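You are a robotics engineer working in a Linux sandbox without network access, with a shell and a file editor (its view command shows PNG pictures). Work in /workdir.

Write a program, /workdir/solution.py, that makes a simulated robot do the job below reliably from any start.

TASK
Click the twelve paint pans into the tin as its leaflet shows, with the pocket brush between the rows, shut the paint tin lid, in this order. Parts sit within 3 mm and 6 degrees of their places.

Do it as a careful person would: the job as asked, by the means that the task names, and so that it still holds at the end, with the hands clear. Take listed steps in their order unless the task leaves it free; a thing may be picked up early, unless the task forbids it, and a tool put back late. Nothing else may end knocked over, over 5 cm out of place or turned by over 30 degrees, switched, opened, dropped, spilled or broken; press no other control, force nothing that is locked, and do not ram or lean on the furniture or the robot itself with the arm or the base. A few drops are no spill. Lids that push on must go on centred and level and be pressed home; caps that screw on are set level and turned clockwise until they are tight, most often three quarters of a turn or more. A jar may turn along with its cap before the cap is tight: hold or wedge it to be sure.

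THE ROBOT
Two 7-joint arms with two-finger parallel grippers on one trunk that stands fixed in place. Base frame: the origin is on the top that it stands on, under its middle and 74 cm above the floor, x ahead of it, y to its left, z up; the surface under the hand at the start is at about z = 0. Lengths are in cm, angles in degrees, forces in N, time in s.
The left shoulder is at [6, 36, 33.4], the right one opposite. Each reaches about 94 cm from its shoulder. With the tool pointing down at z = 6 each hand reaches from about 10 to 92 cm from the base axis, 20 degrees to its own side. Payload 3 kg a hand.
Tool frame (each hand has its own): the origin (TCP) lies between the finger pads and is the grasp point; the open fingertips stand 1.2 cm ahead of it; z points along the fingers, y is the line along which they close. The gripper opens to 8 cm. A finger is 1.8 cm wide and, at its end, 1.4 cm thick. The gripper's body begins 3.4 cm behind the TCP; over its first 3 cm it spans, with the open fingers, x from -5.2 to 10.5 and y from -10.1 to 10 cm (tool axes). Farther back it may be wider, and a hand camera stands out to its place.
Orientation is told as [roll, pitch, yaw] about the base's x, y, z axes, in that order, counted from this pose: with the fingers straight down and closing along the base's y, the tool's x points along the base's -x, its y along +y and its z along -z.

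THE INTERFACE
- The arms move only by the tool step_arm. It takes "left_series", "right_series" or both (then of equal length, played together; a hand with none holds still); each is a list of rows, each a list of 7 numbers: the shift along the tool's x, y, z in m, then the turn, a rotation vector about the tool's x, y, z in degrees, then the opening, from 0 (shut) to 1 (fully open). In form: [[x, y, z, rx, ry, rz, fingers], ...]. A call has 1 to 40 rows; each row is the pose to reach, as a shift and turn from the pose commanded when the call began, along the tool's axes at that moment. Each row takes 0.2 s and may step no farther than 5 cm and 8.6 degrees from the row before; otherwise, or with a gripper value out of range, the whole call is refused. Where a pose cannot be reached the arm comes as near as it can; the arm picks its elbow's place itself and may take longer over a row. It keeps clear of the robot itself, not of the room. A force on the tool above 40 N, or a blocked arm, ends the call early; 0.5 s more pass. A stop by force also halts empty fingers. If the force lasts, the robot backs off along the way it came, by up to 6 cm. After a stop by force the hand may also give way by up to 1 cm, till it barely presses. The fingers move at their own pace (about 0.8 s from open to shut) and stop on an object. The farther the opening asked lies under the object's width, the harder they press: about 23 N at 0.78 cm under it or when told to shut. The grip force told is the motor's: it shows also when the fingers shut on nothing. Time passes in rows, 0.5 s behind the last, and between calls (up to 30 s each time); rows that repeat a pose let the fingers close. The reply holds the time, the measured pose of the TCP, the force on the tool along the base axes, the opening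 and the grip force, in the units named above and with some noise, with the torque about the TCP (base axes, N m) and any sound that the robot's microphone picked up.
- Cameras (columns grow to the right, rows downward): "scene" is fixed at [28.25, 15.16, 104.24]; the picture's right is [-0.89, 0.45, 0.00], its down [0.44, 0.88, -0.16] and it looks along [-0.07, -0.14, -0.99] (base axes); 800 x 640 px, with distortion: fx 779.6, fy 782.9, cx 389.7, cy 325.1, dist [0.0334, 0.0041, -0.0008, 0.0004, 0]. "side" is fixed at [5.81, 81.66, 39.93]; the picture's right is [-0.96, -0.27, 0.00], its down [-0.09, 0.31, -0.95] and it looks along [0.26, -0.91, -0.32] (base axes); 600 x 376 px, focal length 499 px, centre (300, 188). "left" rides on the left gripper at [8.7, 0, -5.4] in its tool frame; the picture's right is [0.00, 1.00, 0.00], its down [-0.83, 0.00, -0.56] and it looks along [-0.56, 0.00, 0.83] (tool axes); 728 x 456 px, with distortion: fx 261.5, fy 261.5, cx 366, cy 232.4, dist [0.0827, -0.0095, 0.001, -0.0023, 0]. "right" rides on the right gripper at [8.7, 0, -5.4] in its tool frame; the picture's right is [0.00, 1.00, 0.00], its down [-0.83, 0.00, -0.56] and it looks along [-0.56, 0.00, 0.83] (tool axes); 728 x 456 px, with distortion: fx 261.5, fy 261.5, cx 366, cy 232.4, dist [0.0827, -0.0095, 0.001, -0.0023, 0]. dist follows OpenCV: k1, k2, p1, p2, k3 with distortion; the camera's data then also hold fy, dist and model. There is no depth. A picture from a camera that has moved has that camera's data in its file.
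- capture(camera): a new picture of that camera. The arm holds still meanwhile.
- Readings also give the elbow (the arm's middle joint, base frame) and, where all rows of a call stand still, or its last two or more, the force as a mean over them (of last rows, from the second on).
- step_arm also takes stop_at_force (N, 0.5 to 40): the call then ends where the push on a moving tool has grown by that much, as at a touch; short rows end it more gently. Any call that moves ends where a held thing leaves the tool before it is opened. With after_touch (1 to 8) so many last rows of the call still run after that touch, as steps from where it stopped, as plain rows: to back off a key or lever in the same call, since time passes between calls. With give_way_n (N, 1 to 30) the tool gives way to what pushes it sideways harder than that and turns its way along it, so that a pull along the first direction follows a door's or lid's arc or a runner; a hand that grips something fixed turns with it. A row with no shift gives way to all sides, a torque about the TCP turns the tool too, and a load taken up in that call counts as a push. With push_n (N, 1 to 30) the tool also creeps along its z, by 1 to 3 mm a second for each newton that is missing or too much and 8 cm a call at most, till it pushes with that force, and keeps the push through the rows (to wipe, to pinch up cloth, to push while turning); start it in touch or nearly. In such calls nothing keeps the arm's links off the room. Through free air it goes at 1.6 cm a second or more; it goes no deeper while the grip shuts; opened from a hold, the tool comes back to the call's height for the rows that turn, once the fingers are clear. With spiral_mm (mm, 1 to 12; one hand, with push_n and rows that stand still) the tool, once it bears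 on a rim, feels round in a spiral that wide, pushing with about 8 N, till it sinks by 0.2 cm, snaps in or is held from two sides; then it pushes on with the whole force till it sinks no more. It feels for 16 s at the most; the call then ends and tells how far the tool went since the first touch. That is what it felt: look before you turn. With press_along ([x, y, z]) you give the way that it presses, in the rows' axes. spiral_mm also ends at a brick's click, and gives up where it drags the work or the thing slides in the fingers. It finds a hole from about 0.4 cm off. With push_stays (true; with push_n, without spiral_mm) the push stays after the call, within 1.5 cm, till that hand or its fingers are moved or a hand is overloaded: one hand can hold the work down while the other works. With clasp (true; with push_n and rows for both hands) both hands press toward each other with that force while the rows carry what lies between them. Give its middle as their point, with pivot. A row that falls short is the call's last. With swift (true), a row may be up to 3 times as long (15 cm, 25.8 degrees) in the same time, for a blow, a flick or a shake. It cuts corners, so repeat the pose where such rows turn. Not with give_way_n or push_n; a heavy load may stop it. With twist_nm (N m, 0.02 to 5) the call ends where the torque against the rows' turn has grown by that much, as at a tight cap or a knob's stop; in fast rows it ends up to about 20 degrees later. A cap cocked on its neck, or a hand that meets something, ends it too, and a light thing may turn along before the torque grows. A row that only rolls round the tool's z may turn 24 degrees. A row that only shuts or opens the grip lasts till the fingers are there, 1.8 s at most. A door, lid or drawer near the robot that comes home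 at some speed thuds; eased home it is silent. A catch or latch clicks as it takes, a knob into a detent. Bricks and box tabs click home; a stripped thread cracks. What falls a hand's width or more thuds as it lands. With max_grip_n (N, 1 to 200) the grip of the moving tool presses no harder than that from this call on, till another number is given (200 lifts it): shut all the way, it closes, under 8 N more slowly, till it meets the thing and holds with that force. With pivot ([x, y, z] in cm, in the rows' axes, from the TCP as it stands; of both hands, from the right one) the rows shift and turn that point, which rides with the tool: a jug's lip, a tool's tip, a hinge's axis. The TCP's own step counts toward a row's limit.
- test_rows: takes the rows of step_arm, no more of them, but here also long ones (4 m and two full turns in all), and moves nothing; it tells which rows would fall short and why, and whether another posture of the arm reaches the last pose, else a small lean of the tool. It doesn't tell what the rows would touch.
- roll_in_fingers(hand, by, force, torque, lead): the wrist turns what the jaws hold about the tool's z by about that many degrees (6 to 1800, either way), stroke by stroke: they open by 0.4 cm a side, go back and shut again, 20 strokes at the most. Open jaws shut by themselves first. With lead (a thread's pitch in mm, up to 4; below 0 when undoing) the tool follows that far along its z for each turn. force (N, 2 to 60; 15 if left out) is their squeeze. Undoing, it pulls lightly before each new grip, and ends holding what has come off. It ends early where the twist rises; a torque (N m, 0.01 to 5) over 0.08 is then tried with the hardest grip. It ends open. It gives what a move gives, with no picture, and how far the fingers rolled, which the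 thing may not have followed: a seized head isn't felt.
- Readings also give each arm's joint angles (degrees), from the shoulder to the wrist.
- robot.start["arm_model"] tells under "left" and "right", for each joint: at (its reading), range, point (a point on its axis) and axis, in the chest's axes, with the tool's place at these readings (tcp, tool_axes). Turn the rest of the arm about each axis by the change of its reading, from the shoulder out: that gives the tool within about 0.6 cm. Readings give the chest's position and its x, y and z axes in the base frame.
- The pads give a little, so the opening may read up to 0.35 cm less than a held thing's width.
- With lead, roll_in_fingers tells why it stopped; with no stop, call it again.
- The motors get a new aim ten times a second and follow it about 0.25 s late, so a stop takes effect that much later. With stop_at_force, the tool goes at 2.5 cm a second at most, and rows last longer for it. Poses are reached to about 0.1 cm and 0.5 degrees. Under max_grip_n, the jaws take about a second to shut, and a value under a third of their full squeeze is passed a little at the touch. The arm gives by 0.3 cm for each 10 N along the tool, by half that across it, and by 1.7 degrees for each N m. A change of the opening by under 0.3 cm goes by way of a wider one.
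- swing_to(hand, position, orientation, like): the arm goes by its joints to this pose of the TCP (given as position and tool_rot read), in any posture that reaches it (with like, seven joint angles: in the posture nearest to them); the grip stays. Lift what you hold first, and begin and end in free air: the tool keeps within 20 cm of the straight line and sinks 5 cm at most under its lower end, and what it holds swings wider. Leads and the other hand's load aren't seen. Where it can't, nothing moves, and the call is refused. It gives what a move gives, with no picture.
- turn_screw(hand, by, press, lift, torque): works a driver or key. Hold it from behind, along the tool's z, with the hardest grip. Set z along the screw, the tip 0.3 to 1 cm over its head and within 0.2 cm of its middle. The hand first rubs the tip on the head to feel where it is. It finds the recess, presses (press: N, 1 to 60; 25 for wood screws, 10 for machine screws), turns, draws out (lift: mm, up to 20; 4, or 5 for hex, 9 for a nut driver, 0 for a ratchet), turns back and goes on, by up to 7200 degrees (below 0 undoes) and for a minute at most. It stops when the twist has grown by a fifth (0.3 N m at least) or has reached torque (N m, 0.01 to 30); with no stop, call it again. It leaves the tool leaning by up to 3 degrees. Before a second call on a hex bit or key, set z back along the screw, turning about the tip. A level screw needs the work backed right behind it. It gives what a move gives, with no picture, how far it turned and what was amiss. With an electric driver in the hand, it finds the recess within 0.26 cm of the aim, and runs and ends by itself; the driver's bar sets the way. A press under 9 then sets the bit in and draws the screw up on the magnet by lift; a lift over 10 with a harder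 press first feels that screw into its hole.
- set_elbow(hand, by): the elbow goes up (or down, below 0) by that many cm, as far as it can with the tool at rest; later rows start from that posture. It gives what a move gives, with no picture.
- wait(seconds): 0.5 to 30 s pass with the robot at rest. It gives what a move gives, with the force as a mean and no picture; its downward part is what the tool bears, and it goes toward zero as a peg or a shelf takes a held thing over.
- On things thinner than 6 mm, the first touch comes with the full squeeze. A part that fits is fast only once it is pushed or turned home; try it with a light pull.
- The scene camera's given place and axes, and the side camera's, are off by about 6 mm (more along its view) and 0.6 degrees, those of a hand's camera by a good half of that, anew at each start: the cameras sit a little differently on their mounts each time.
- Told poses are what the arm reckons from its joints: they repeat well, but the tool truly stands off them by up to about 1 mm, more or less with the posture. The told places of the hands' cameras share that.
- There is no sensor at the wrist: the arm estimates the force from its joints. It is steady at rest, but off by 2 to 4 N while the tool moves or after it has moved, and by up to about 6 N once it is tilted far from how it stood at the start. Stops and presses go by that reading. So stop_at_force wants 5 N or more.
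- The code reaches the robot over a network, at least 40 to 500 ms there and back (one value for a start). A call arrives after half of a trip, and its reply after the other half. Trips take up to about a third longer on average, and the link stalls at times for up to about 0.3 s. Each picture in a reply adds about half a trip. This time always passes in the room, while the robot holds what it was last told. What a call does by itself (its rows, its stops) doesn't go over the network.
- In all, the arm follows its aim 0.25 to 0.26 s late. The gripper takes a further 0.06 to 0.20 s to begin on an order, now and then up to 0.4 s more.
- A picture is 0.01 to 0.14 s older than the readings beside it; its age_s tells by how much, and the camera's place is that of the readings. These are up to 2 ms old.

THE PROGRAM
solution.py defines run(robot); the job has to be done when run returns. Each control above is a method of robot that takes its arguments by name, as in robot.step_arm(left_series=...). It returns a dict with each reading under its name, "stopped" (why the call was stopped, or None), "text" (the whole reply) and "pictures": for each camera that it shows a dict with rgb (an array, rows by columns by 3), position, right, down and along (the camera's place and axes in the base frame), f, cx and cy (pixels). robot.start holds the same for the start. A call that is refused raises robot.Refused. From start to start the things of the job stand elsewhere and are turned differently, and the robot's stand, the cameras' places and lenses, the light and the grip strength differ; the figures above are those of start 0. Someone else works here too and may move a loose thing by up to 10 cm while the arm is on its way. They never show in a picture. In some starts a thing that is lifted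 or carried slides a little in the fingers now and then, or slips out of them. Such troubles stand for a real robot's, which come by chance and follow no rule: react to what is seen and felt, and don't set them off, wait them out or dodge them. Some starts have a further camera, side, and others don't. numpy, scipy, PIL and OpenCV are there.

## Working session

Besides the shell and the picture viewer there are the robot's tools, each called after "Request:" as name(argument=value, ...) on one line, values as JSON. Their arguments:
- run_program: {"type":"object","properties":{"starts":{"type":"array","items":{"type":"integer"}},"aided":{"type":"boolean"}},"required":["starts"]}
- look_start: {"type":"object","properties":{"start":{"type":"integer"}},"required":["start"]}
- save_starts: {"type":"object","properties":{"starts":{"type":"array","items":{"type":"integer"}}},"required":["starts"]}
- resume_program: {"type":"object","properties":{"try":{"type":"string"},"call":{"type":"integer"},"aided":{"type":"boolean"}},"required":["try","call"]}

Start 0 reads:
t: 0.0
left_position: [59.23, 19.57, 36.89]
left_tool_rot: [0.0, 0.0, 0.0]
left_force: [0.0, 0.0, 0.0]
left_wrist_torque: [0.0, 0.0, 0.0]
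left_grip_width: 8.0
left_gripper_force: 0.0
left_joint angles: [10.6, 0.1, 6.5, 112.8, 0.0, 67.0, 17.2]
left_elbow: [14.0, 33.61, 65.01]
right_position: [49.05, -20.78, 31.83]
right_tool_rot: [0.0, 0.0, 0.0]
right_force: [0.0, 0.0, 0.0]
right_wrist_torque: [0.0, 0.0, 0.0]
right_grip_width: 8.0
right_gripper_force: 0.0
right_joint angles: [11.3, -14.8, 7.9, 136.9, 2.4, 57.8, 17.6]
right_elbow: [5.61, -34.9, 66.0]
chest position: [-0.01, 0.01, 33.4]
chest axes: [[1.0, 0.0, 0.0], [0.0, 1.0, 0.0], [0.0, 0.0, 1.0]]
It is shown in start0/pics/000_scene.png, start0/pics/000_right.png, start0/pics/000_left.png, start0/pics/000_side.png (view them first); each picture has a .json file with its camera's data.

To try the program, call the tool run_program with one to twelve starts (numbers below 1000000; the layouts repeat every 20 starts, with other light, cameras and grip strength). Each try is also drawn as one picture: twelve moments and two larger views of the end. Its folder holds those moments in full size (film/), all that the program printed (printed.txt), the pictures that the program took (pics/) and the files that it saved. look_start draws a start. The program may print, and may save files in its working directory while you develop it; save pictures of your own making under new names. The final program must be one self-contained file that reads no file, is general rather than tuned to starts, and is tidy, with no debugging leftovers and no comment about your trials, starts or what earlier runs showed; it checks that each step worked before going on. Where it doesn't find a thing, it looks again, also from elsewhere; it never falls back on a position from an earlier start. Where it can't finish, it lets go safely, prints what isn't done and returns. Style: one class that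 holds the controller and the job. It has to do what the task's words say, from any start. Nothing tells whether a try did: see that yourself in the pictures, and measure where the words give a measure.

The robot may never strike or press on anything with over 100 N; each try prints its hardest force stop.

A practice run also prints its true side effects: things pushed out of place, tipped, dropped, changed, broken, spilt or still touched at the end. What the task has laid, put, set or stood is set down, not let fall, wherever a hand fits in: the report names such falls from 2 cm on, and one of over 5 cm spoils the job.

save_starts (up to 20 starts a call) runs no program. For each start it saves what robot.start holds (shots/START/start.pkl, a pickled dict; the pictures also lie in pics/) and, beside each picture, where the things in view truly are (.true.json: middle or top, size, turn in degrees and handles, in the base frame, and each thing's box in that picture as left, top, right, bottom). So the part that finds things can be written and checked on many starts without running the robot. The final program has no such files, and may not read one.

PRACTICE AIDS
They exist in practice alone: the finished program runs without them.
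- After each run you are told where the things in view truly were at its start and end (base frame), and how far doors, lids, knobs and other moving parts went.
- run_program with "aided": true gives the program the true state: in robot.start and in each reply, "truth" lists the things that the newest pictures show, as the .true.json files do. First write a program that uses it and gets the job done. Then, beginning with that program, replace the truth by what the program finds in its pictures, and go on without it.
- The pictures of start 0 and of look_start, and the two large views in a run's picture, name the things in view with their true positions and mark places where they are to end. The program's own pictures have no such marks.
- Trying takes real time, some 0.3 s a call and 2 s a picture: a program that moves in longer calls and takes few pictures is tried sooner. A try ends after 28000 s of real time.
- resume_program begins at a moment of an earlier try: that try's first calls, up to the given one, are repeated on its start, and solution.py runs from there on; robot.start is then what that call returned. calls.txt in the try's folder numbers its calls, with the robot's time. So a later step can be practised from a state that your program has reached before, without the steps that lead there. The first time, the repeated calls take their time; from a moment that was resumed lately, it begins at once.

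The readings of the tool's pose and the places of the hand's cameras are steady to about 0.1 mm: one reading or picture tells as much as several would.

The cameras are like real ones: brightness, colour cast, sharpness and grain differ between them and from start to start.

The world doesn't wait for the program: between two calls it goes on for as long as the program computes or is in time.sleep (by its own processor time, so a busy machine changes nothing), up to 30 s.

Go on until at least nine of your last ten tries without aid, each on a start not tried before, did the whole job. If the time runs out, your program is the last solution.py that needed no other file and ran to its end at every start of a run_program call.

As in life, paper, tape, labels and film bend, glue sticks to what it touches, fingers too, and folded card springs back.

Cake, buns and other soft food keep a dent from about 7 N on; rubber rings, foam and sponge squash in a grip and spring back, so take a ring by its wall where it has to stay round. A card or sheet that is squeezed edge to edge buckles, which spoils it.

```bash
cd /workdir; ls -laR . | head -50; cat start0/pics/*.json; nproc; free -g; python3 -c "import cv2, scipy, numpy; print(cv2.__version__, scipy.__version__, numpy.__version__)"; pip list 2>/dev/null
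```

```text
.:
total 16
drwxr-xr-x  4 agent agent 4096 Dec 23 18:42 .
drwxr-xr-x 22 root  root  4096 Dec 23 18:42 ..
drwxr-xr-x  2 agent agent 4096 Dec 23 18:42 pics
drwxr-xr-x  3 agent agent 4096 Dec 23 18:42 start0

./pics:
total 8
drwxr-xr-x 2 agent agent 4096 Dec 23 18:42 .
drwxr-xr-x 4 agent agent 4096 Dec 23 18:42 ..

./start0:
total 12
drwxr-xr-x 3 agent agent 4096 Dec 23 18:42 .
drwxr-xr-x 4 agent agent 4096 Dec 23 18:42 ..
drwxr-xr-x 2 agent agent 4096 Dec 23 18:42 pics

./start0/pics:
total 1776
drwxr-xr-x 2 agent agent   4096 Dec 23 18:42 .
drwxr-xr-x 3 agent agent   4096 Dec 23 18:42 ..
-rw-r--r-- 1 agent agent    269 Jan  1  1970 000_left.json
-rw-r--r-- 1 agent agent 356867 Jan  1  1970 000_left.png
-rw-r--r-- 1 agent agent    270 Jan  1  1970 000_right.json
-rw-r--r-- 1 agent agent 367661 Jan  1  1970 000_right.png
-rw-r--r-- 1 agent agent    272 Jan  1  1970 000_scene.json
-rw-r--r-- 1 agent agent 740702 Jan  1  1970 000_scene.png
-rw-r--r-- 1 agent agent    194 Jan  1  1970 000_side.json
-rw-r--r-- 1 agent agent 321464 Jan  1  1970 000_side.png
{"position": [50.63, 19.51, 42.27], "right": [-0.0025, 1.0, 0.0002], "down": [0.8273, 0.002, 0.5616], "along": [0.5616, 0.0015, -0.8273], "f": 261.5, "cx": 366.0, "cy": 232.4, "fy": 261.5, "dist": [0.0827, -0.0095, 0.001, -0.0023, 0], "model": "radial", "age_s": 0.101}{"position": [40.39, -20.77, 37.21], "right": [-0.0014, 1.0, 0.0003], "down": [0.8277, 0.001, 0.5613], "along": [0.5613, 0.0011, -0.8277], "f": 261.5, "cx": 366.0, "cy": 232.4, "fy": 261.5, "dist": [0.0827, -0.0095, 0.001, -0.0023, 0], "model": "radial", "age_s": 0.093}{"position": [28.25, 15.16, 104.24], "right": [-0.8934, 0.4493, 0.0], "down": [0.4435, 0.8819, -0.1601], "along": [-0.0719, -0.143, -0.9871], "f": 779.6, "cx": 389.7, "cy": 325.1, "fy":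 782.9, "dist": [0.0334, 0.0041, -0.0008, 0.0004, 0], "model": "radial", "age_s": 0.09}{"position": [5.81, 81.66, 39.93], "right": [-0.9628, -0.2703, 0.0], "down": [-0.0858, 0.3056, -0.9483], "along": [0.2564, -0.913, -0.3174], "f": 498.7, "cx": 300.0, "cy": 188.0, "age_s": 0.112}2
               total        used        free      shared  buff/cache   available
Mem:               3           0           3           0           0           3
Swap:              0           0           0
4.12.0 1.16.1 2.3.5
```

View /workdir/start0/pics/000_scene.png

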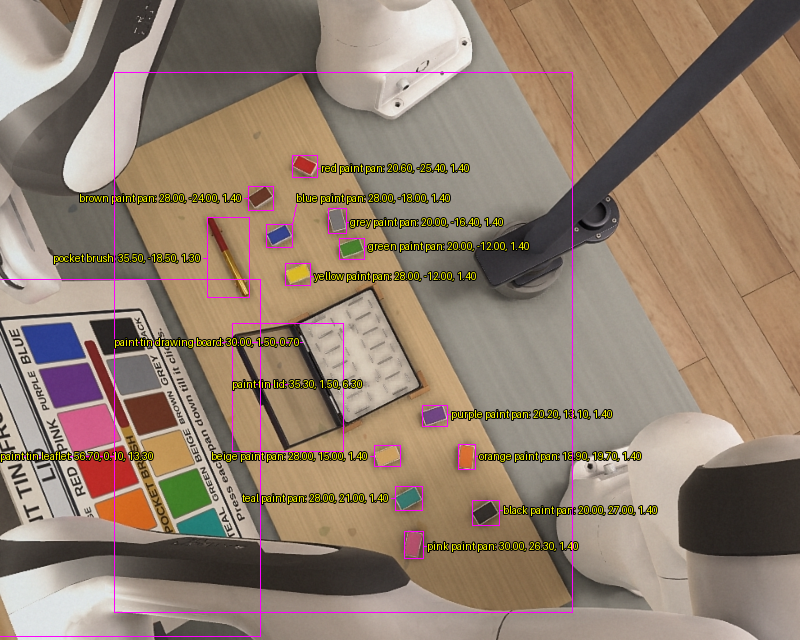

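View /workdir/start0/pics/000_right.png

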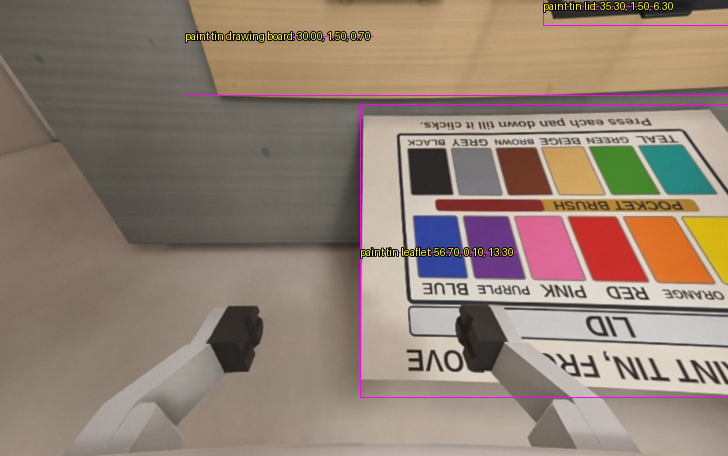

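View /workdir/start0/pics/000_left.png

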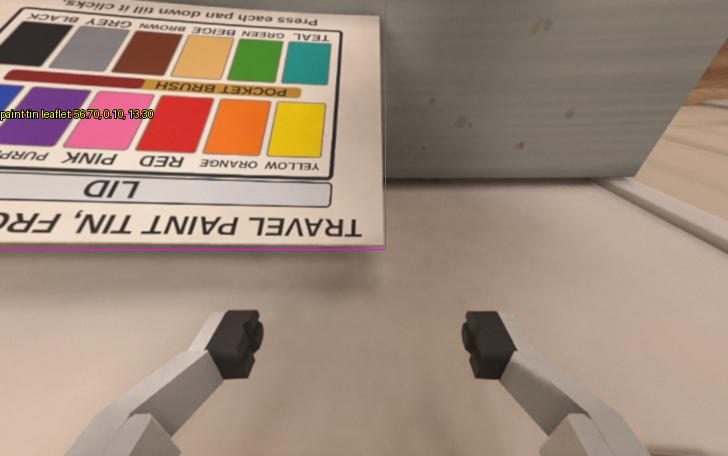

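View /workdir/start0/pics/000_side.png

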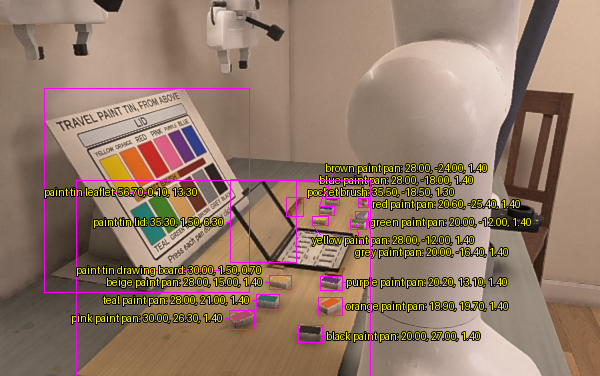

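Request:
save_starts(starts=[0,1,2,3,4,5,6,7,8,9,10,11,12,13,14,15,16,17,18,19])

```text
shots/0: start.pkl, pics/000_scene.true.json, pics/000_right.true.json, pics/000_left.true.json, pics/000_side.true.json
shots/1: start.pkl, pics/000_scene.true.json, pics/000_right.true.json, pics/000_left.true.json, pics/000_side.true.json
shots/2: start.pkl, pics/000_scene.true.json, pics/000_right.true.json, pics/000_left.true.json, pics/000_side.true.json
shots/3: start.pkl, pics/000_scene.true.json, pics/000_right.true.json, pics/000_left.true.json, pics/000_side.true.json
shots/4: start.pkl, pics/000_scene.true.json, pics/000_right.true.json, pics/000_left.true.json, pics/000_side.true.json
shots/5: start.pkl, pics/000_scene.true.json, pics/000_right.true.json, pics/000_left.true.json, pics/000_side.true.json
shots/6: start.pkl, pics/000_scene.true.json, pics/000_right.true.json, pics/000_left.true.json, pics/000_side.true.json
shots/7: start.pkl, pics/000_scene.true.json, pics/000_right.true.json, pics/000_left.true.json, pics/000_side.true.json
shots/8: start.pkl, pics/000_scene.true.json, pics/000_right.true.json, pics/000_left.true.json, pics/000_side.true.json
shots/9: start.pkl, pics/000_scene.true.json, pics/000_right.true.json, pics/000_left.true.json, pics/000_side.true.json
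shots/10: start.pkl, pics/000_scene.true.json, pics/000_right.true.json, pics/000_left.true.json, pics/000_side.true.json
shots/11: start.pkl, pics/000_scene.true.json, pics/000_right.true.json, pics/000_left.true.json, pics/000_side.true.json
shots/12: start.pkl, pics/000_scene.true.json, pics/000_right.true.json, pics/000_left.true.json, pics/000_side.true.json
shots/13: start.pkl, pics/000_scene.true.json, pics/000_right.true.json, pics/000_left.true.json, pics/000_side.true.json
shots/14: start.pkl, pics/000_scene.true.json, pics/000_right.true.json, pics/000_left.true.json, pics/000_side.true.json
shots/15: start.pkl, pics/000_scene.true.json, pics/000_right.true.json, pics/000_left.true.json, pics/000_side.true.json
shots/16: start.pkl, pics/000_scene.true.json, pics/000_right.true.json, pics/000_left.true.json, pics/000_side.true.json
shots/17: start.pkl, pics/000_scene.true.json, pics/000_right.true.json, pics/000_left.true.json, pics/000_side.true.json
shots/18: start.pkl, pics/000_scene.true.json, pics/000_right.true.json, pics/000_left.true.json, pics/000_side.true.json
shots/19: start.pkl, pics/000_scene.true.json, pics/000_right.true.json, pics/000_left.true.json, pics/000_side.true.json
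```

```bash
cd /workdir; ls shots/0 shots/0/pics; python3 - <<'E'
import json,pickle
for t in json.load(open('shots/0/pics/000_scene.true.json')) if isinstance(json.load(open('shots/0/pics/000_scene.true.json')),list) else [json.load(open('shots/0/pics/000_scene.true.json'))]:
    print(t)
s=pickle.load(open('shots/0/start.pkl','rb'))
for k,v in s.items():
    if k=='pictures':
        for c,p in v.items(): print(c,{a:(b if a!='rgb' else b.shape) for a,b in p.items()})
    else: print(k,repr(v))
E
```

```text
shots/0:
pics
start.pkl

shots/0/pics:
000_left.json
000_left.png
000_left.true.json
000_right.json
000_right.png
000_right.true.json
000_scene.json
000_scene.png
000_scene.true.json
000_side.json
000_side.png
000_side.true.json
{'time_s': 0.0, 'things': [{'name': 'pocket brush', 'centre': [35.5, -18.5, 1.3], 'size': [12.0, 1.0, 1.0], 'yaw': -90.0, 'tilt': 0, 'foot_top_z': [0.8, 1.8], 'box': [207, 217, 249, 297]}, {'name': 'yellow paint pan', 'centre': [28.0, -12.0, 1.4], 'size': [1.9, 3.0, 1.1], 'yaw': -94.0, 'tilt': 0, 'foot_top_z': [0.8, 1.9], 'box': [285, 263, 310, 285]}, {'name': 'orange paint pan', 'centre': [18.9, 19.7, 1.4], 'size': [1.9, 3.0, 1.1], 'yaw': 147.0, 'tilt': 0, 'foot_top_z': [0.8, 1.9], 'box': [458, 444, 475, 469]}, {'name': 'red paint pan', 'centre': [20.6, -25.4, 1.4], 'size': [1.9, 3.0, 1.1], 'yaw': 36.0, 'tilt': 0, 'foot_top_z': [0.8, 1.9], 'box': [292, 155, 317, 177]}, {'name': 'pink paint pan', 'centre': [30.0, 26.3, 1.4], 'size': [1.9, 3.0, 1.1], 'yaw': -38.0, 'tilt': 0, 'foot_top_z': [0.8, 1.9], 'box': [404, 531, 423, 558]}, {'name': 'purple paint pan', 'centre': [20.2, 13.1, 1.4], 'size': [1.9, 3.0, 1.1], 'yaw': -98.0, 'tilt': 0, 'foot_top_z': [0.8, 1.9], 'box': [422, 405, 447, 426]}, {'name': 'blue paint pan', 'centre': [28.0, -18.0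, 1.4], 'size': [1.9, 3.0, 1.1], 'yaw': -88.0, 'tilt': 0, 'foot_top_z': [0.8, 1.9], 'box': [266, 224, 292, 247]}, {'name': 'teal paint pan', 'centre': [28.0, 21.0, 1.4], 'size': [1.9, 3.0, 1.1], 'yaw': -89.0, 'tilt': 0, 'foot_top_z': [0.8, 1.9], 'box': [395, 486, 422, 510]}, {'name': 'green paint pan', 'centre': [20.0, -12.0, 1.4], 'size': [1.9, 3.0, 1.1], 'yaw': -97.0, 'tilt': 0, 'foot_top_z': [0.8, 1.9], 'box': [339, 238, 364, 259]}, {'name': 'beige paint pan', 'centre': [28.0, 15.0, 1.4], 'size': [1.9, 3.0, 1.1], 'yaw': -95.0, 'tilt': 0, 'foot_top_z': [0.8, 1.9], 'box': [374, 445, 400, 466]}, {'name': 'brown paint pan', 'centre': [28.0, -24.0, 1.4], 'size': [1.9, 3.0, 1.1], 'yaw': -82.0, 'tilt': 0, 'foot_top_z': [0.8, 1.9], 'box': [248, 186, 273, 210]}, {'name': 'grey paint pan', 'centre': [20.0, -16.4, 1.4], 'size': [1.9, 3.0, 1.1], 'yaw': 169.0, 'tilt': 0, 'foot_top_z': [0.8, 1.9], 'box': [328, 208, 346, 233]}, {'name': 'black paint pan', 'centre': [20.0, 27.0, 1.4], 'size': [1.9, 3.0, 1.1], 'yaw': -86.0, 'tilt': 0, 'foot_top_z': [0.8, 1.9], 'box': [472, 500, 499, 525]}, {'name': 'paint tin lid', 'centre': [35.3, 1.5, 6.3], 'handles': [[38.7, 1.5, 11.2]], 'moves': 'turns', 'axis': [0.0, 1.0, 0.0], 'pivot': [31.3, 1.5, 1.9], 'now': 125.0, 'shut_open': [0.0, 125.0], 'box': [232, 323, 343, 451]}, {'name': 'paint tin leaflet', 'centre': [56.7, 0.1, 13.3], 'size': [42.0, 19.3, 26.5], 'yaw': -91.0, 'tilt': 0, 'foot_top_z': [0.0, 26.5], 'box': [-25, 279, 260, 636]}, {'name': 'paint tin drawing board', 'centre': [30.0, 1.5, 0.7], 'size': [80.0, 30.0, 1.3], 'yaw': -90.0, 'tilt': 0, 'foot_top_z': [0.0, 1.3], 'box': [114, 72, 572, 612]}]}
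stopped None
text 't: 0.0\nleft_position: [59.23, 19.57, 36.89]\nleft_tool_rot: [0.0, 0.0, 0.0]\nleft_force: [0.0, 0.0, 0.0]\nleft_wrist_torque: [0.0, 0.0, 0.0]\nleft_grip_width: 8.0\nleft_gripper_force: 0.0\nleft_joint angles: [10.6, 0.1, 6.5, 112.8, 0.0, 67.0, 17.2]\nleft_elbow: [14.0, 33.61, 65.01]\nright_position: [49.05, -20.78, 31.83]\nright_tool_rot: [0.0, 0.0, 0.0]\nright_force: [0.0, 0.0, 0.0]\nright_wrist_torque: [0.0, 0.0, 0.0]\nright_grip_width: 8.0\nright_gripper_force: 0.0\nright_joint angles: [11.3, -14.8, 7.9, 136.9, 2.4, 57.8, 17.6]\nright_elbow: [5.61, -34.9, 66.0]\nchest position: [-0.01, 0.01, 33.4]\nchest axes: [[1.0, 0.0, 0.0], [0.0, 1.0, 0.0], [0.0, 0.0, 1.0]]'
t 0.0
left_position [59.23, 19.57, 36.89]
left_tool_rot [0.0, 0.0, 0.0]
left_force [0.0, 0.0, 0.0]
left_wrist_torque [0.0, 0.0, 0.0]
left_grip_width 8.0
left_gripper_force 0.0
left_joint angles [10.6, 0.1, 6.5, 112.8, 0.0, 67.0, 17.2]
left_elbow [14.0, 33.61, 65.01]
right_position [49.05, -20.78, 31.83]
right_tool_rot [0.0, 0.0, 0.0]
right_force [0.0, 0.0, 0.0]
right_wrist_torque [0.0, 0.0, 0.0]
right_grip_width 8.0
right_gripper_force 0.0
right_joint angles [11.3, -14.8, 7.9, 136.9, 2.4, 57.8, 17.6]
right_elbow [5.61, -34.9, 66.0]
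chest position [-0.01, 0.01, 33.4]
chest axes [[1.0, 0.0, 0.0], [0.0, 1.0, 0.0], [0.0, 0.0, 1.0]]
scene {'position': array([ 28.25,  15.16, 104.24]), 'right': array([-0.8934,  0.4493,  0.    ]), 'down': array([ 0.4435,  0.8819, -0.1601]), 'along': array([-0.0719, -0.143 , -0.9871]), 'f': 779.6, 'cx': 389.7, 'cy': 325.1, 'fy': 782.9, 'dist': array([ 0.0334,  0.0041, -0.0008,  0.0004,  0.    ]), 'model': 'radial', 'age_s': 0.09, 'rgb': (640, 800, 3)}
right {'position': array([ 40.39, -20.77,  37.21]), 'right': array([-1.4e-03,  1.0e+00,  3.0e-04]), 'down': array([0.8277, 0.001 , 0.5613]), 'along': array([ 0.5613,  0.0011, -0.8277]), 'f': 261.5, 'cx': 366.0, 'cy': 232.4, 'fy': 261.5, 'dist': array([ 0.0827, -0.0095,  0.001 , -0.0023,  0.    ]), 'model': 'radial', 'age_s': 0.093, 'rgb': (456, 728, 3)}
left {'position': array([50.63, 19.51, 42.27]), 'right': array([-2.5e-03,  1.0e+00,  2.0e-04]), 'down': array([0.8273, 0.002 , 0.5616]), 'along': array([ 0.5616,  0.0015, -0.8273]), 'f': 261.5, 'cx': 366.0, 'cy': 232.4, 'fy': 261.5, 'dist': array([ 0.0827, -0.0095,  0.001 , -0.0023,  0.    ]), 'model': 'radial', 'age_s': 0.101, 'rgb': (456, 728, 3)}
side {'position': array([ 5.81, 81.66, 39.93]), 'right': array([-0.9628, -0.2703,  0.    ]), 'down': array([-0.0858,  0.3056, -0.9483]), 'along': array([ 0.2564, -0.913 , -0.3174]), 'f': 498.7, 'cx': 300.0, 'cy': 188.0, 'age_s': 0.112, 'rgb': (376, 600, 3)}
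arm_model {'left': {'at': [10.6, 0.13, 6.55, 112.84, -0.01, 66.99, 17.19], 'range': [[-164.0, 164.0], [-99.0, 99.0], [-164.0, 164.0], [6.0, 174.0], [-164.0, 164.0], [-33.0, 179.0], [-209.0, 119.0]], 'point': [[6.0, 36.0, 0.0], [6.0, 36.0, 0.0], [6.07, 35.99, 31.6], [13.96, 33.55, 31.58], [50.82, 22.18, 24.19], [50.82, 22.18, 24.19], [59.23, 19.58, 13.5]], 'axis': [[0.0, 0.0, -1.0], [0.1839, 0.9829, 0.0], [-0.0023, 0.0004, -1.0], [0.2948, 0.9556, -0.0003], [-0.8797, 0.2715, 0.3903], [0.2949, 0.9555, -0.0001], [-0.0005, 0.0002, 1.0]], 'slides': [False, False, False, False, False, False, False], 'tcp': [59.23, 19.58, 3.5], 'tool_axes': [[-1.0, -0.0007, -0.0005], [-0.0007, 1.0, -0.0002], [0.0005, -0.0002, -1.0]]}, 'right': {'at': [11.25, -14.78, 7.87, 136.91, 2.37, 57.75, 17.61], 'range': [[-164.0, 164.0], [-99.0, 99.0], [-164.0, 164.0], [6.0, 174.0], [-164.0, 164.0], [-33.0, 179.0], [-209.0, 119.0]], 'point': [[6.0, -36.0, 0.0], [6.0, -36.0, 0.0], [-1.91, -37.57, 30.56], [5.62, -34.92, 32.64], [40.67, -23.45, 19.13], [40.67, -23.45, 19.13], [49.06, -20.78, 8.43]], 'axis': [[0.0, 0.0, 1.0], [-0.1952, 0.9808, 0.0], [-0.2502, -0.0498, 0.9669], [-0.3232, 0.9457, -0.0349], [0.8062, 0.2558, -0.5335], [-0.3024, 0.9532, 0.0], [0.0001, 0.0, -1.0]], 'slides': [False, False, False, False, False, False, False], 'tcp': [49.06, -20.78, -1.57], 'tool_axes': [[-1.0, 0.0001, -0.0001], [0.0001, 1.0, 0.0], [0.0001, 0.0, -1.0]]}}
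```

```bash
cd /workdir; python3 - <<'E'
import cv2,numpy as np,pickle
for g in range(4):
    ims=[]
    for i in range(g*6,min(20,g*6+6)):
        s=pickle.load(open(f'shots/{i}/start.pkl','rb'))
        im=s['pictures']['scene']['rgb'][:,:,::-1].copy()
        print(i,im.shape,list(s['pictures']),s['pictures']['scene']['position'],s['pictures']['scene']['f'],s['left_position'],s['right_position'],s['left_tool_rot'],s['right_tool_rot'])
        im=cv2.resize(im,(660,528),interpolation=cv2.INTER_AREA)
        cv2.putText(im,str(i),(10,30),0,1,(0,255,255),2)
        ims.append(im)
    while len(ims)<6: ims.append(ims[0]*0)
    cv2.imwrite(f'/tmp/m{g}.png',np.vstack([np.hstack(ims[:3]),np.hstack(ims[3:])]))
E
```

```text
0 (640, 800, 3) ['scene', 'right', 'left', 'side'] [ 28.25  15.16 104.24] 779.6 [59.23, 19.57, 36.89] [49.05, -20.78, 31.83] [0.0, 0.0, 0.0] [0.0, 0.0, 0.0]
1 (640, 800, 3) ['scene', 'right', 'left', 'side'] [  8.58   0.67 104.53] 760.8 [64.06, 7.63, 26.47] [54.59, -41.44, 28.23] [0.0, -0.1, 0.0] [-0.1, -0.1, 0.0]
2 (640, 800, 3) ['scene', 'right', 'left', 'side'] [-0.82  4.67 99.21] 643.3 [61.28, 16.53, 32.09] [48.66, -39.77, 32.39] [0.0, 0.0, 0.1] [0.0, 0.0, 0.1]
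3 (640, 800, 3) ['scene', 'right', 'left', 'side'] [-9.75  0.32 88.53] 390.8 [56.06, 11.88, 26.17] [45.37, -34.65, 27.58] [0.0, -0.1, 0.0] [0.0, 0.0, 0.1]
4 (640, 800, 3) ['scene', 'right', 'left', 'side'] [ -0.26 -18.31 100.6 ] 650.6 [65.31, 19.7, 35.37] [57.23, -35.16, 33.85] [0.0, 0.0, -0.1] [0.0, 0.0, 0.1]
5 (640, 800, 3) ['scene', 'right', 'left', 'side'] [-3.44  4.94 99.22] 684.8 [39.88, 9.75, 36.82] [43.43, -35.42, 30.76] [0.0, -0.1, 0.0] [0.0, 0.0, 0.0]
6 (640, 800, 3) ['scene', 'right', 'left', 'side'] [  7.36 -16.55  99.97] 798.4 [56.22, 16.4, 26.73] [62.72, -25.19, 28.03] [0.0, 0.0, 0.0] [0.0, 0.0, -0.1]
7 (640, 800, 3) ['scene', 'right', 'left', 'side'] [ 9.34 17.61 96.85] 523.3 [57.12, 11.89, 28.63] [50.28, -29.62, 32.74] [0.0, 0.0, 0.0] [0.0, 0.1, 0.0]
8 (640, 800, 3) ['scene', 'right', 'left', 'side'] [ 11.54 -12.03 102.97] 799.6 [60.8, -1.24, 29.58] [49.39, -44.09, 28.96] [0.0, 0.0, 0.1] [0.0, 0.0, 0.0]
9 (640, 800, 3) ['scene', 'right', 'left', 'side'] [-6.99  2.95 97.89] 660.0 [57.01, 23.3, 29.79] [51.27, -26.98, 34.8] [0.0, 0.1, 0.0] [0.0, 0.1, 0.0]
10 (640, 800, 3) ['scene', 'right', 'left', 'side'] [ 12.68  -2.97 101.93] 733.2 [55.87, 14.12, 34.46] [48.44, -36.81, 33.38] [0.0, 0.0, 0.0] [-0.2, 0.1, 0.1]
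11 (640, 800, 3) ['scene', 'right', 'left', 'side'] [ 13.69  -8.72 102.33] 733.3 [51.77, 14.11, 32.82] [48.05, -38.51, 29.31] [0.0, 0.0, 0.0] [0.0, 0.0, 0.0]
12 (640, 800, 3) ['scene', 'right', 'left', 'side'] [ 0.67  8.89 98.01] 531.4 [56.58, 5.85, 33.71] [47.88, -36.84, 35.88] [0.0, 0.0, -0.1] [-0.1, 0.0, 0.0]
13 (640, 800, 3) ['scene', 'right', 'left', 'side'] [ 19.04 -14.58 106.15] 841.3 [54.84, 11.23, 26.75] [56.49, -33.51, 30.57] [0.0, -0.1, 0.0] [0.0, 0.1, 0.0]
14 (640, 800, 3) ['scene', 'right', 'left', 'side'] [ 3.59 -9.15 98.77] 779.4 [58.1, 15.21, 32.04] [49.28, -33.51, 34.39] [-0.1, 0.1, 0.1] [0.0, 0.0, 0.0]
15 (640, 800, 3) ['scene', 'right', 'left', 'side'] [  9.09 -15.84 100.69] 767.3 [59.15, 7.53, 26.02] [46.69, -33.88, 32.01] [0.0, 0.0, 0.1] [0.0, -0.1, 0.1]
16 (640, 800, 3) ['scene', 'right', 'left', 'side'] [ 1.11  6.14 94.9 ] 618.2 [55.66, -6.4, 27.35] [41.22, -42.43, 27.96] [-0.1, -0.1, 0.1] [0.0, 0.0, 0.1]
17 (640, 800, 3) ['scene', 'right', 'left', 'side'] [ -9.65  10.64 134.57] 863.7 [55.36, 8.71, 30.93] [58.21, -34.07, 33.64] [0.0, 0.0, 0.1] [0.0, 0.0, 0.0]
18 (640, 800, 3) ['scene', 'right', 'left', 'side'] [-10.12  14.93 139.63] 863.7 [49.1, 21.88, 33.04] [59.06, -34.97, 35.81] [0.1, -0.1, -0.1] [0.0, -0.1, -0.1]
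19 (640, 800, 3) ['scene', 'right', 'left', 'side'] [  0.7  -15.24  98.16] 780.5 [55.59, 6.37, 30.41] [43.32, -35.4, 30.81] [0.0, 0.0, 0.0] [0.0, 0.0, 0.0]
```

View /tmp/m0.png

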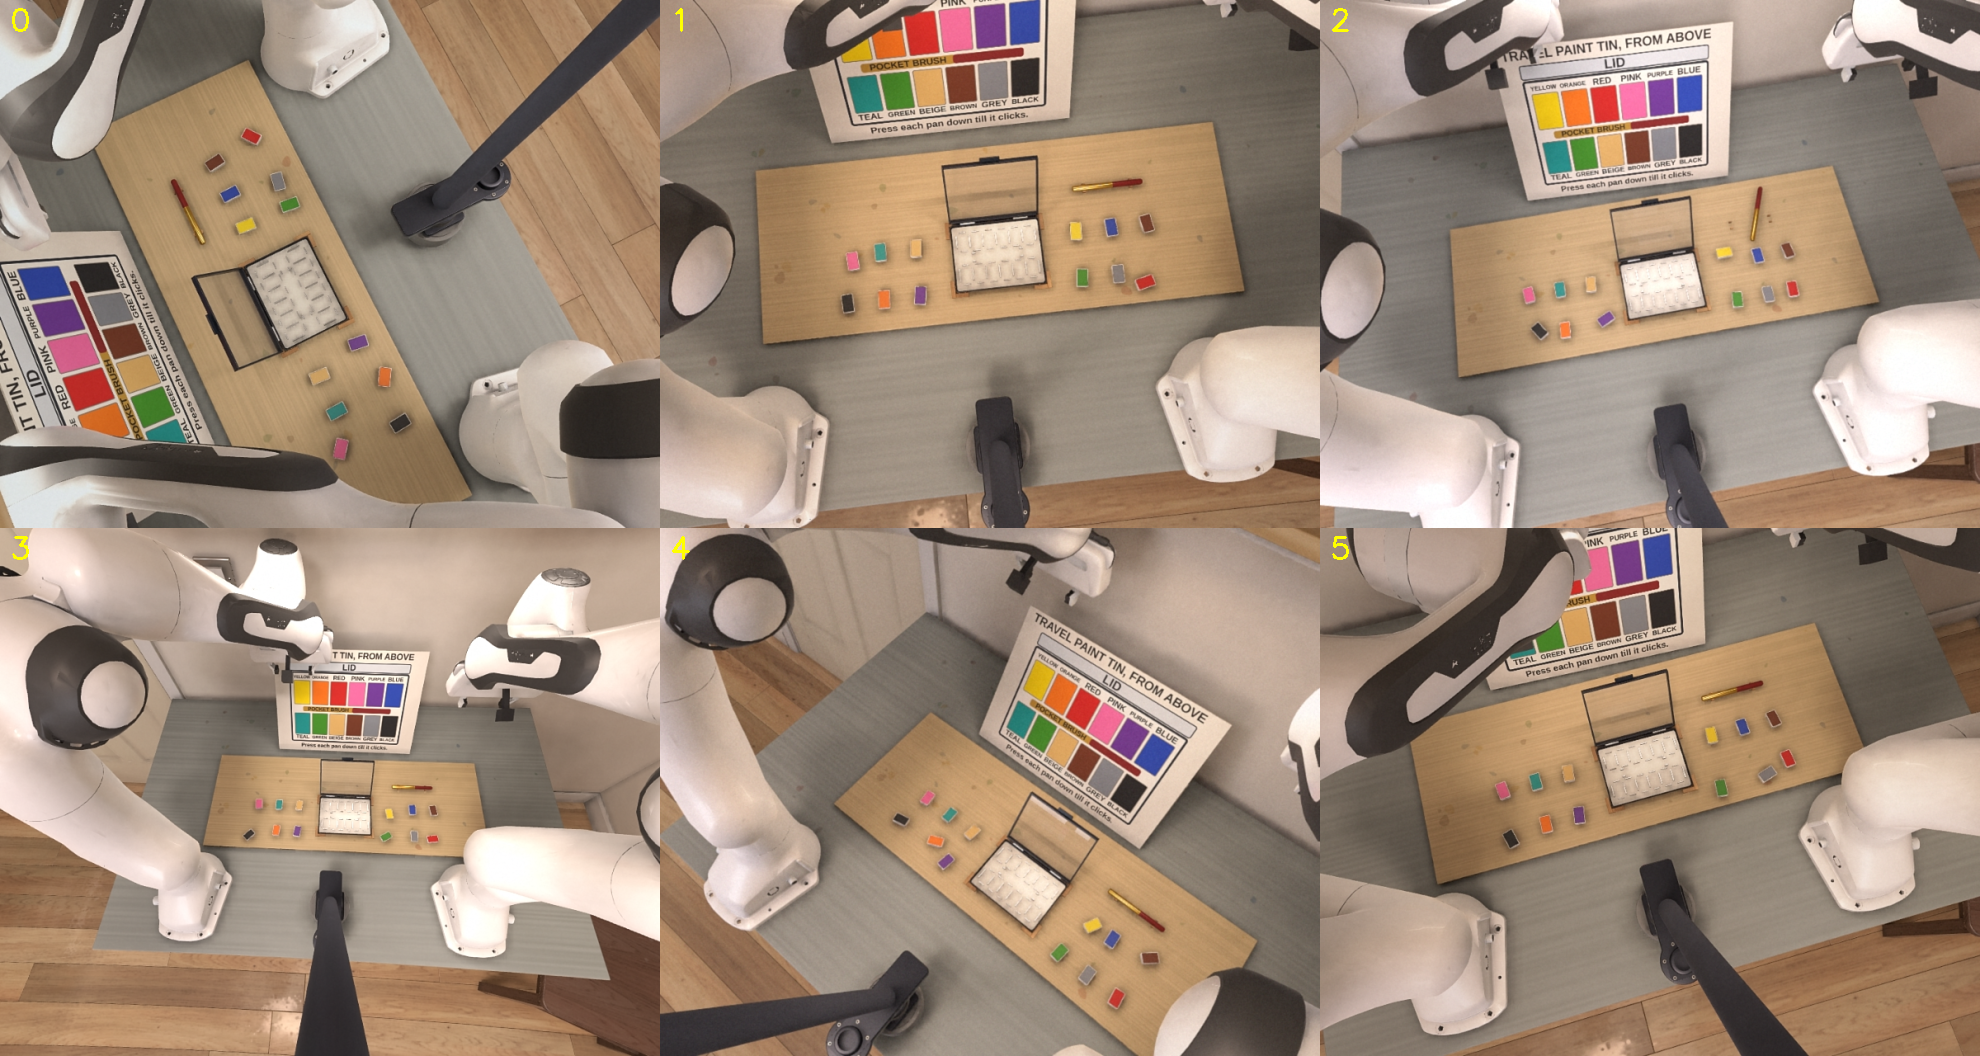

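View /tmp/m1.png

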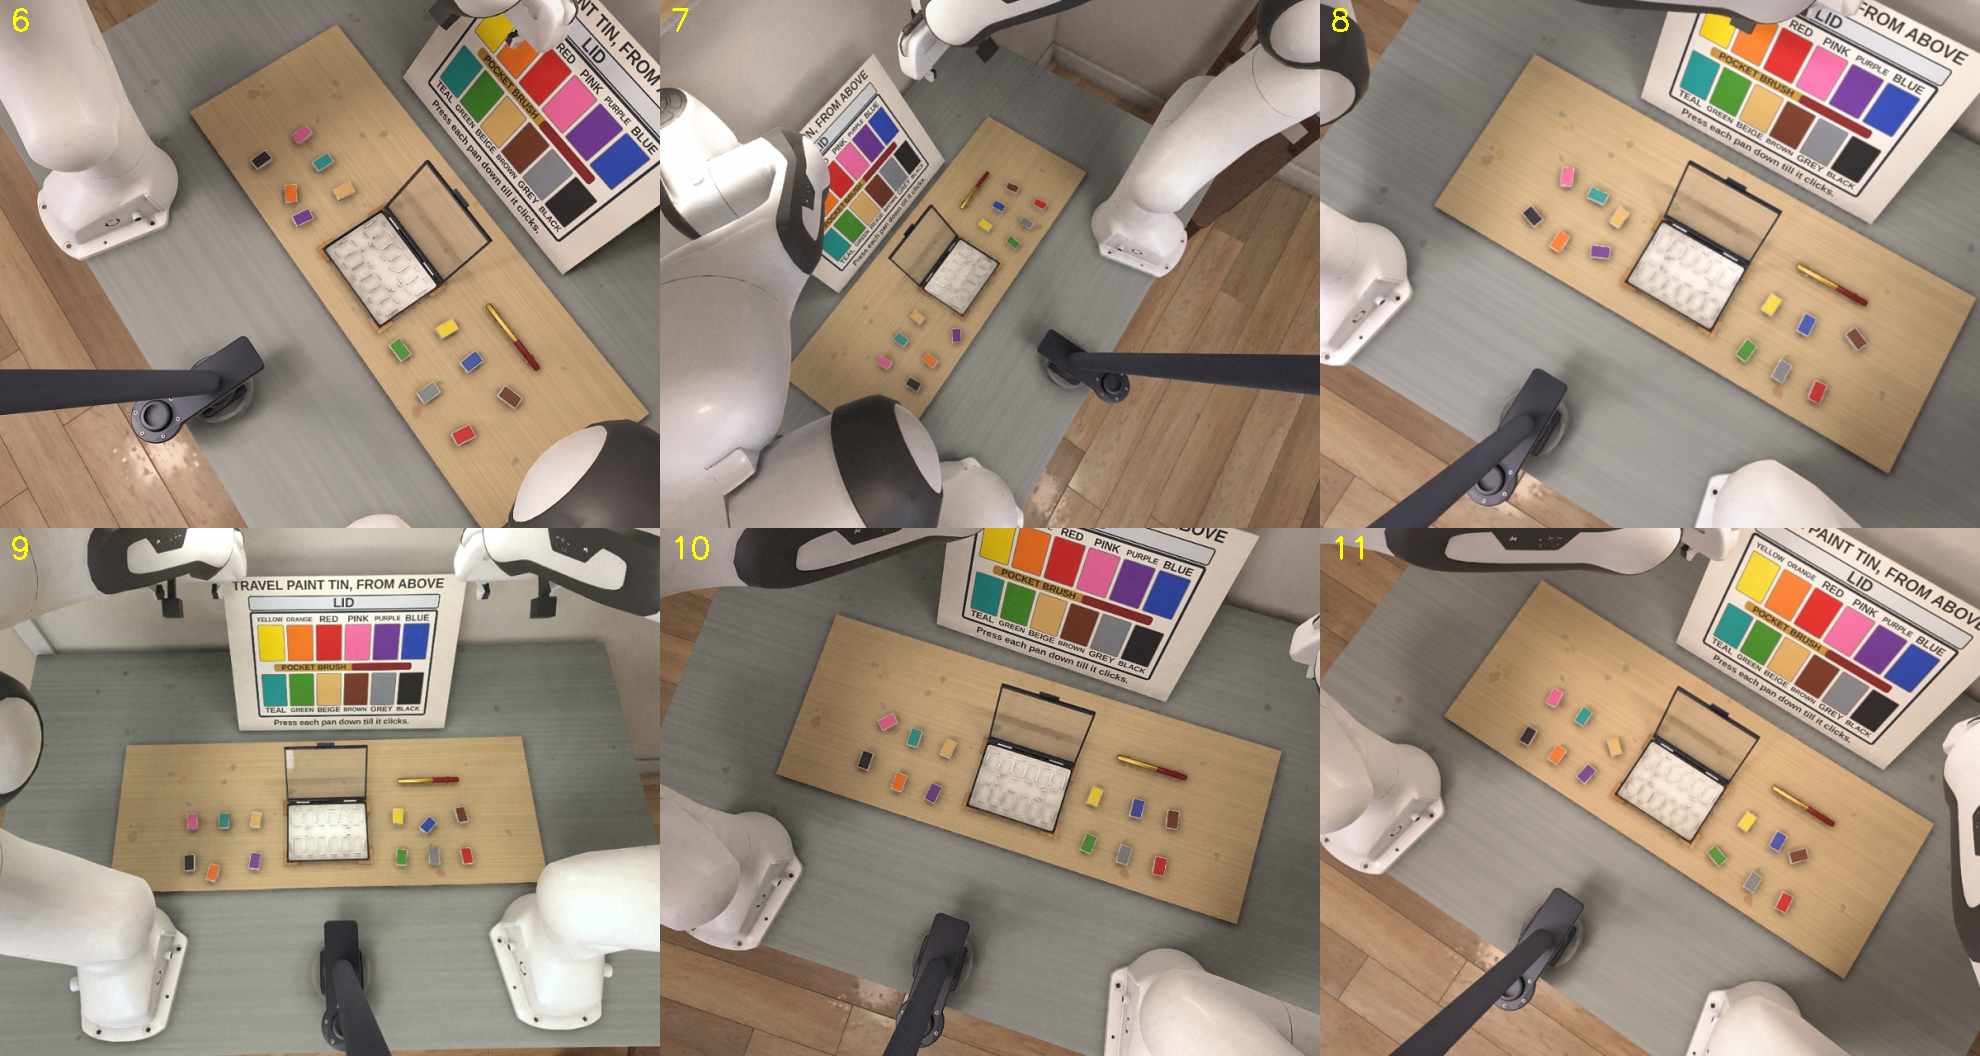

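View /tmp/m2.png

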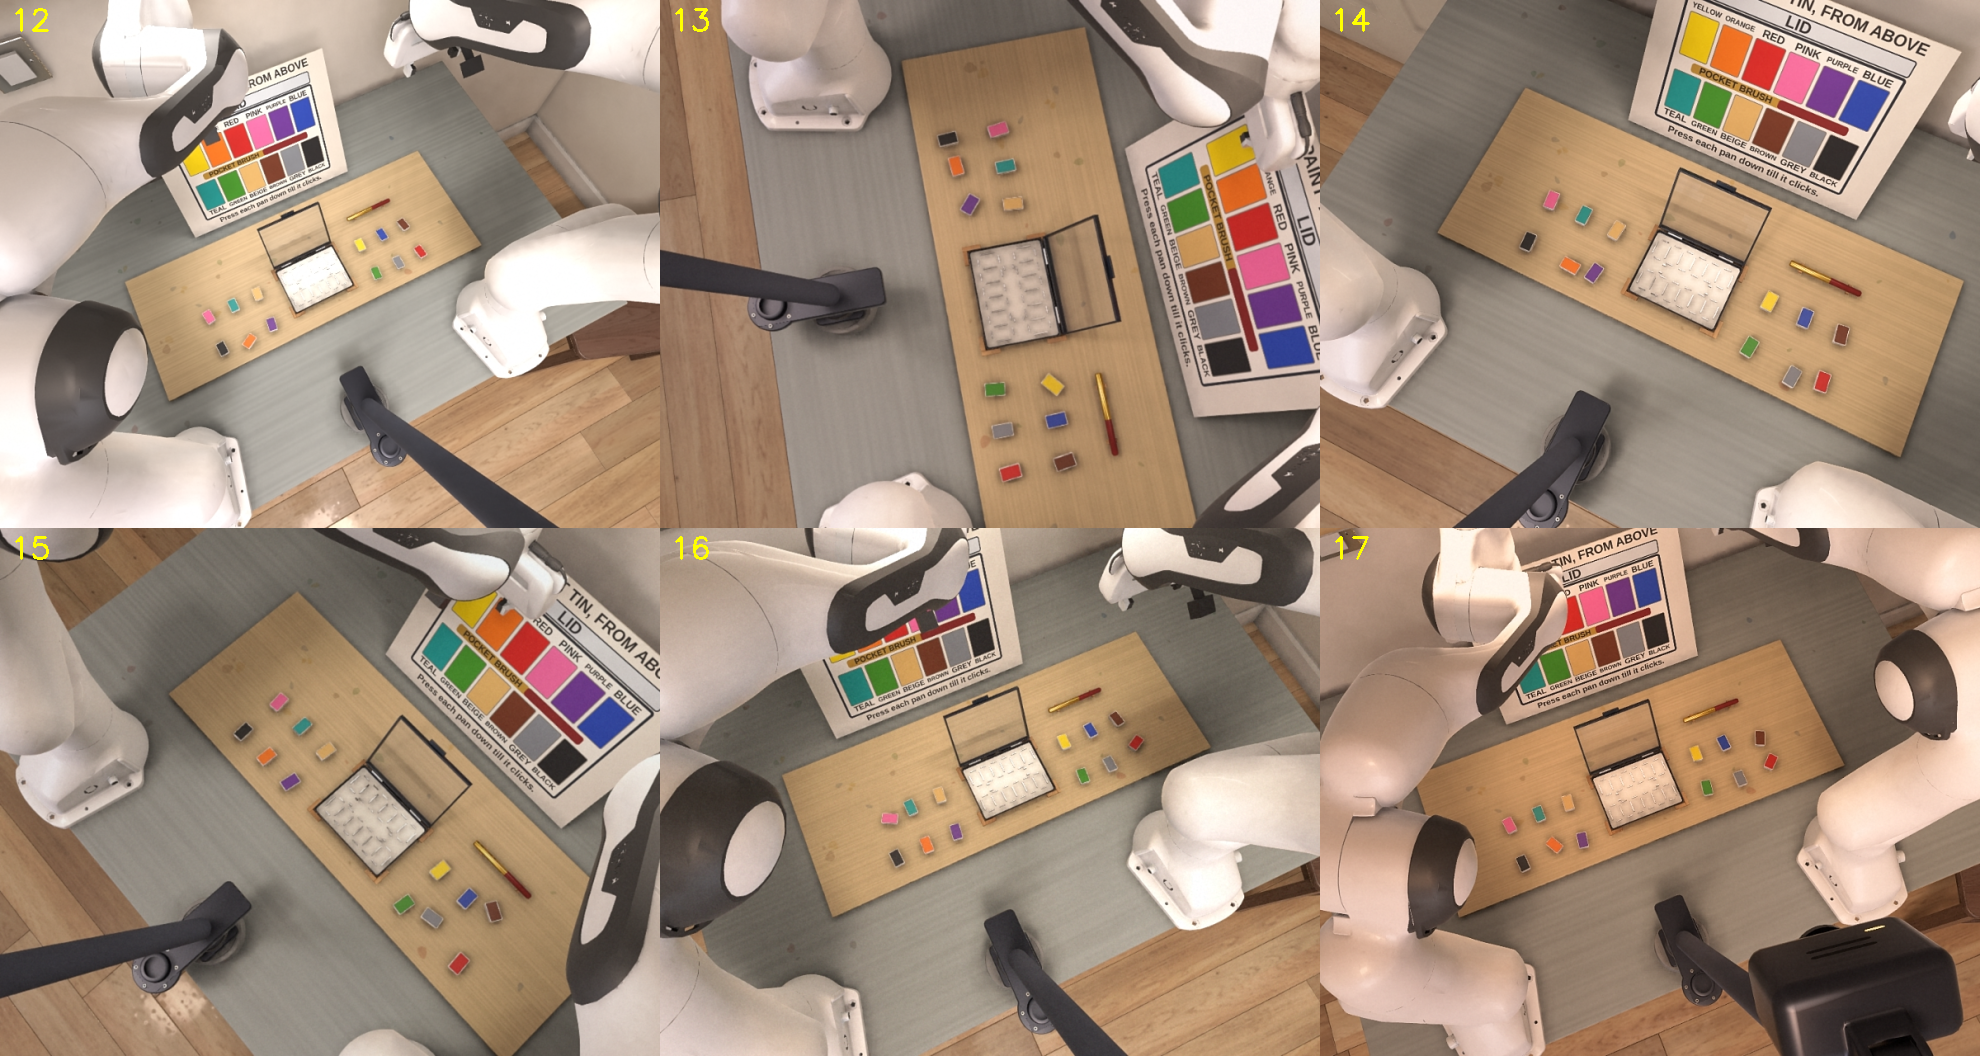

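```bash
cd /workdir; python3 - <<'E'
import json,pickle,numpy as np
for i in range(20):
    T={}
    for c in ['scene','left','right','side']:
        for t in json.load(open(f'shots/{i}/pics/000_{c}.true.json'))['things']: T[t['name']]=t
    b=T['paint tin drawing board']; l=T['paint tin lid']; f=T['paint tin leaflet']; br=T['pocket brush']
    s=pickle.load(open(f'shots/{i}/start.pkl','rb'))
    print(i,'board',b['centre'],b['yaw'],'pivot',l['pivot'],l['axis'],l['now'],'leaf',f['centre'],f['yaw'],'brush',br['centre'],br['yaw'],len(T), s['chest position'])
    a=np.radians(b['yaw']+90);R=np.array([[np.cos(a),np.sin(a)],[-np.sin(a),np.cos(a)]])
    print('     ',' '.join(f"{n[:3]}({p[0]:.1f},{p[1]:.1f},{(t['yaw']-b['yaw']+90)%180-90:.0f})" for n,t in T.items() if 'pan' in n or 'brush' in n for p in [R@(np.array(t['centre'][:2])-l['pivot'][:2])]))
E
python3 - <<'E'
import cv2,numpy as np,pickle,json
ims=[]
for i in [0,6,13,1,8,14]:
    s=pickle.load(open(f'/workdir/shots/{i}/start.pkl','rb'))
    p=s['pictures']['scene']
    l=[t for t in json.load(open(f'/workdir/shots/{i}/pics/000_scene.true.json'))['things'] if t['name']=='paint tin lid'][0]
    ax=np.array(l['axis']); ex=np.cross(ax,[0,0,1])
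    u,v=np.meshgrid(np.arange(660),np.arange(660))
    P=np.array(l['pivot'])+(330-u)[...,None]/30*ax+(200-v)[...,None]/30*ex; P[...,2]=1.2
    R=np.array([p['right'],p['down'],p['along']]); Q=(P-p['position'])@R.T
    K=np.array([[p['f'],0,p['cx']],[0,p['fy'],p['cy']],[0,0,1]])
    uv,_=cv2.projectPoints(Q.reshape(-1,3),np.zeros(3),np.zeros(3),K,np.array(p['dist']))
    uv=uv.reshape(660,660,2).astype(np.float32)
    ims.append(cv2.remap(p['rgb'][:,:,::-1].copy(),uv[...,0],uv[...,1],cv2.INTER_CUBIC))
cv2.imwrite('/tmp/a.png',np.vstack([np.hstack(ims[:3]),np.hstack(ims[3:])]))
E
```

```text
0 board [30.0, 1.5, 0.7] -90.0 pivot [31.3, 1.5, 1.9] [0.0, 1.0, 0.0] 125.0 leaf [56.7, 0.1, 13.3] -91.0 brush [35.5, -18.5, 1.3] -90.0 16 [-0.01, 0.01, 33.4]
      poc(4.2,-20.0,0) yel(-3.3,-13.5,-4) ora(-12.4,18.2,57) red(-10.7,-26.9,-54) pin(-1.3,24.8,52) pur(-11.1,11.6,-8) blu(-3.3,-19.5,2) tea(-3.3,19.5,1) gre(-11.3,-13.5,-7) bei(-3.3,13.5,-5) bro(-3.3,-25.5,8) gre(-11.3,-17.9,79) bla(-11.3,25.5,4)
1 board [35.0, -3.5, 0.7] -90.0 pivot [36.3, -3.5, 1.9] [0.0, 1.0, 0.0] 125.0 leaf [63.3, 2.1, 13.3] -90.0 brush [40.5, -23.5, 1.3] -90.0 16 [0.02, 0.0, 33.4]
      poc(4.2,-20.0,0) yel(-3.3,-13.5,-4) ora(-11.3,19.5,-2) red(-13.2,-23.7,-77) pin(-4.3,24.2,4) pur(-11.3,13.5,-8) blu(-3.3,-19.5,2) tea(-3.3,19.5,1) gre(-11.3,-13.5,-7) bei(-3.3,13.5,-5) bro(-3.3,-25.5,8) gre(-11.3,-19.5,-1) bla(-11.3,25.5,4)Traceback (most recent call last):
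  File "<stdin>", line 6, in <module>
KeyError: 'paint tin drawing board'
```

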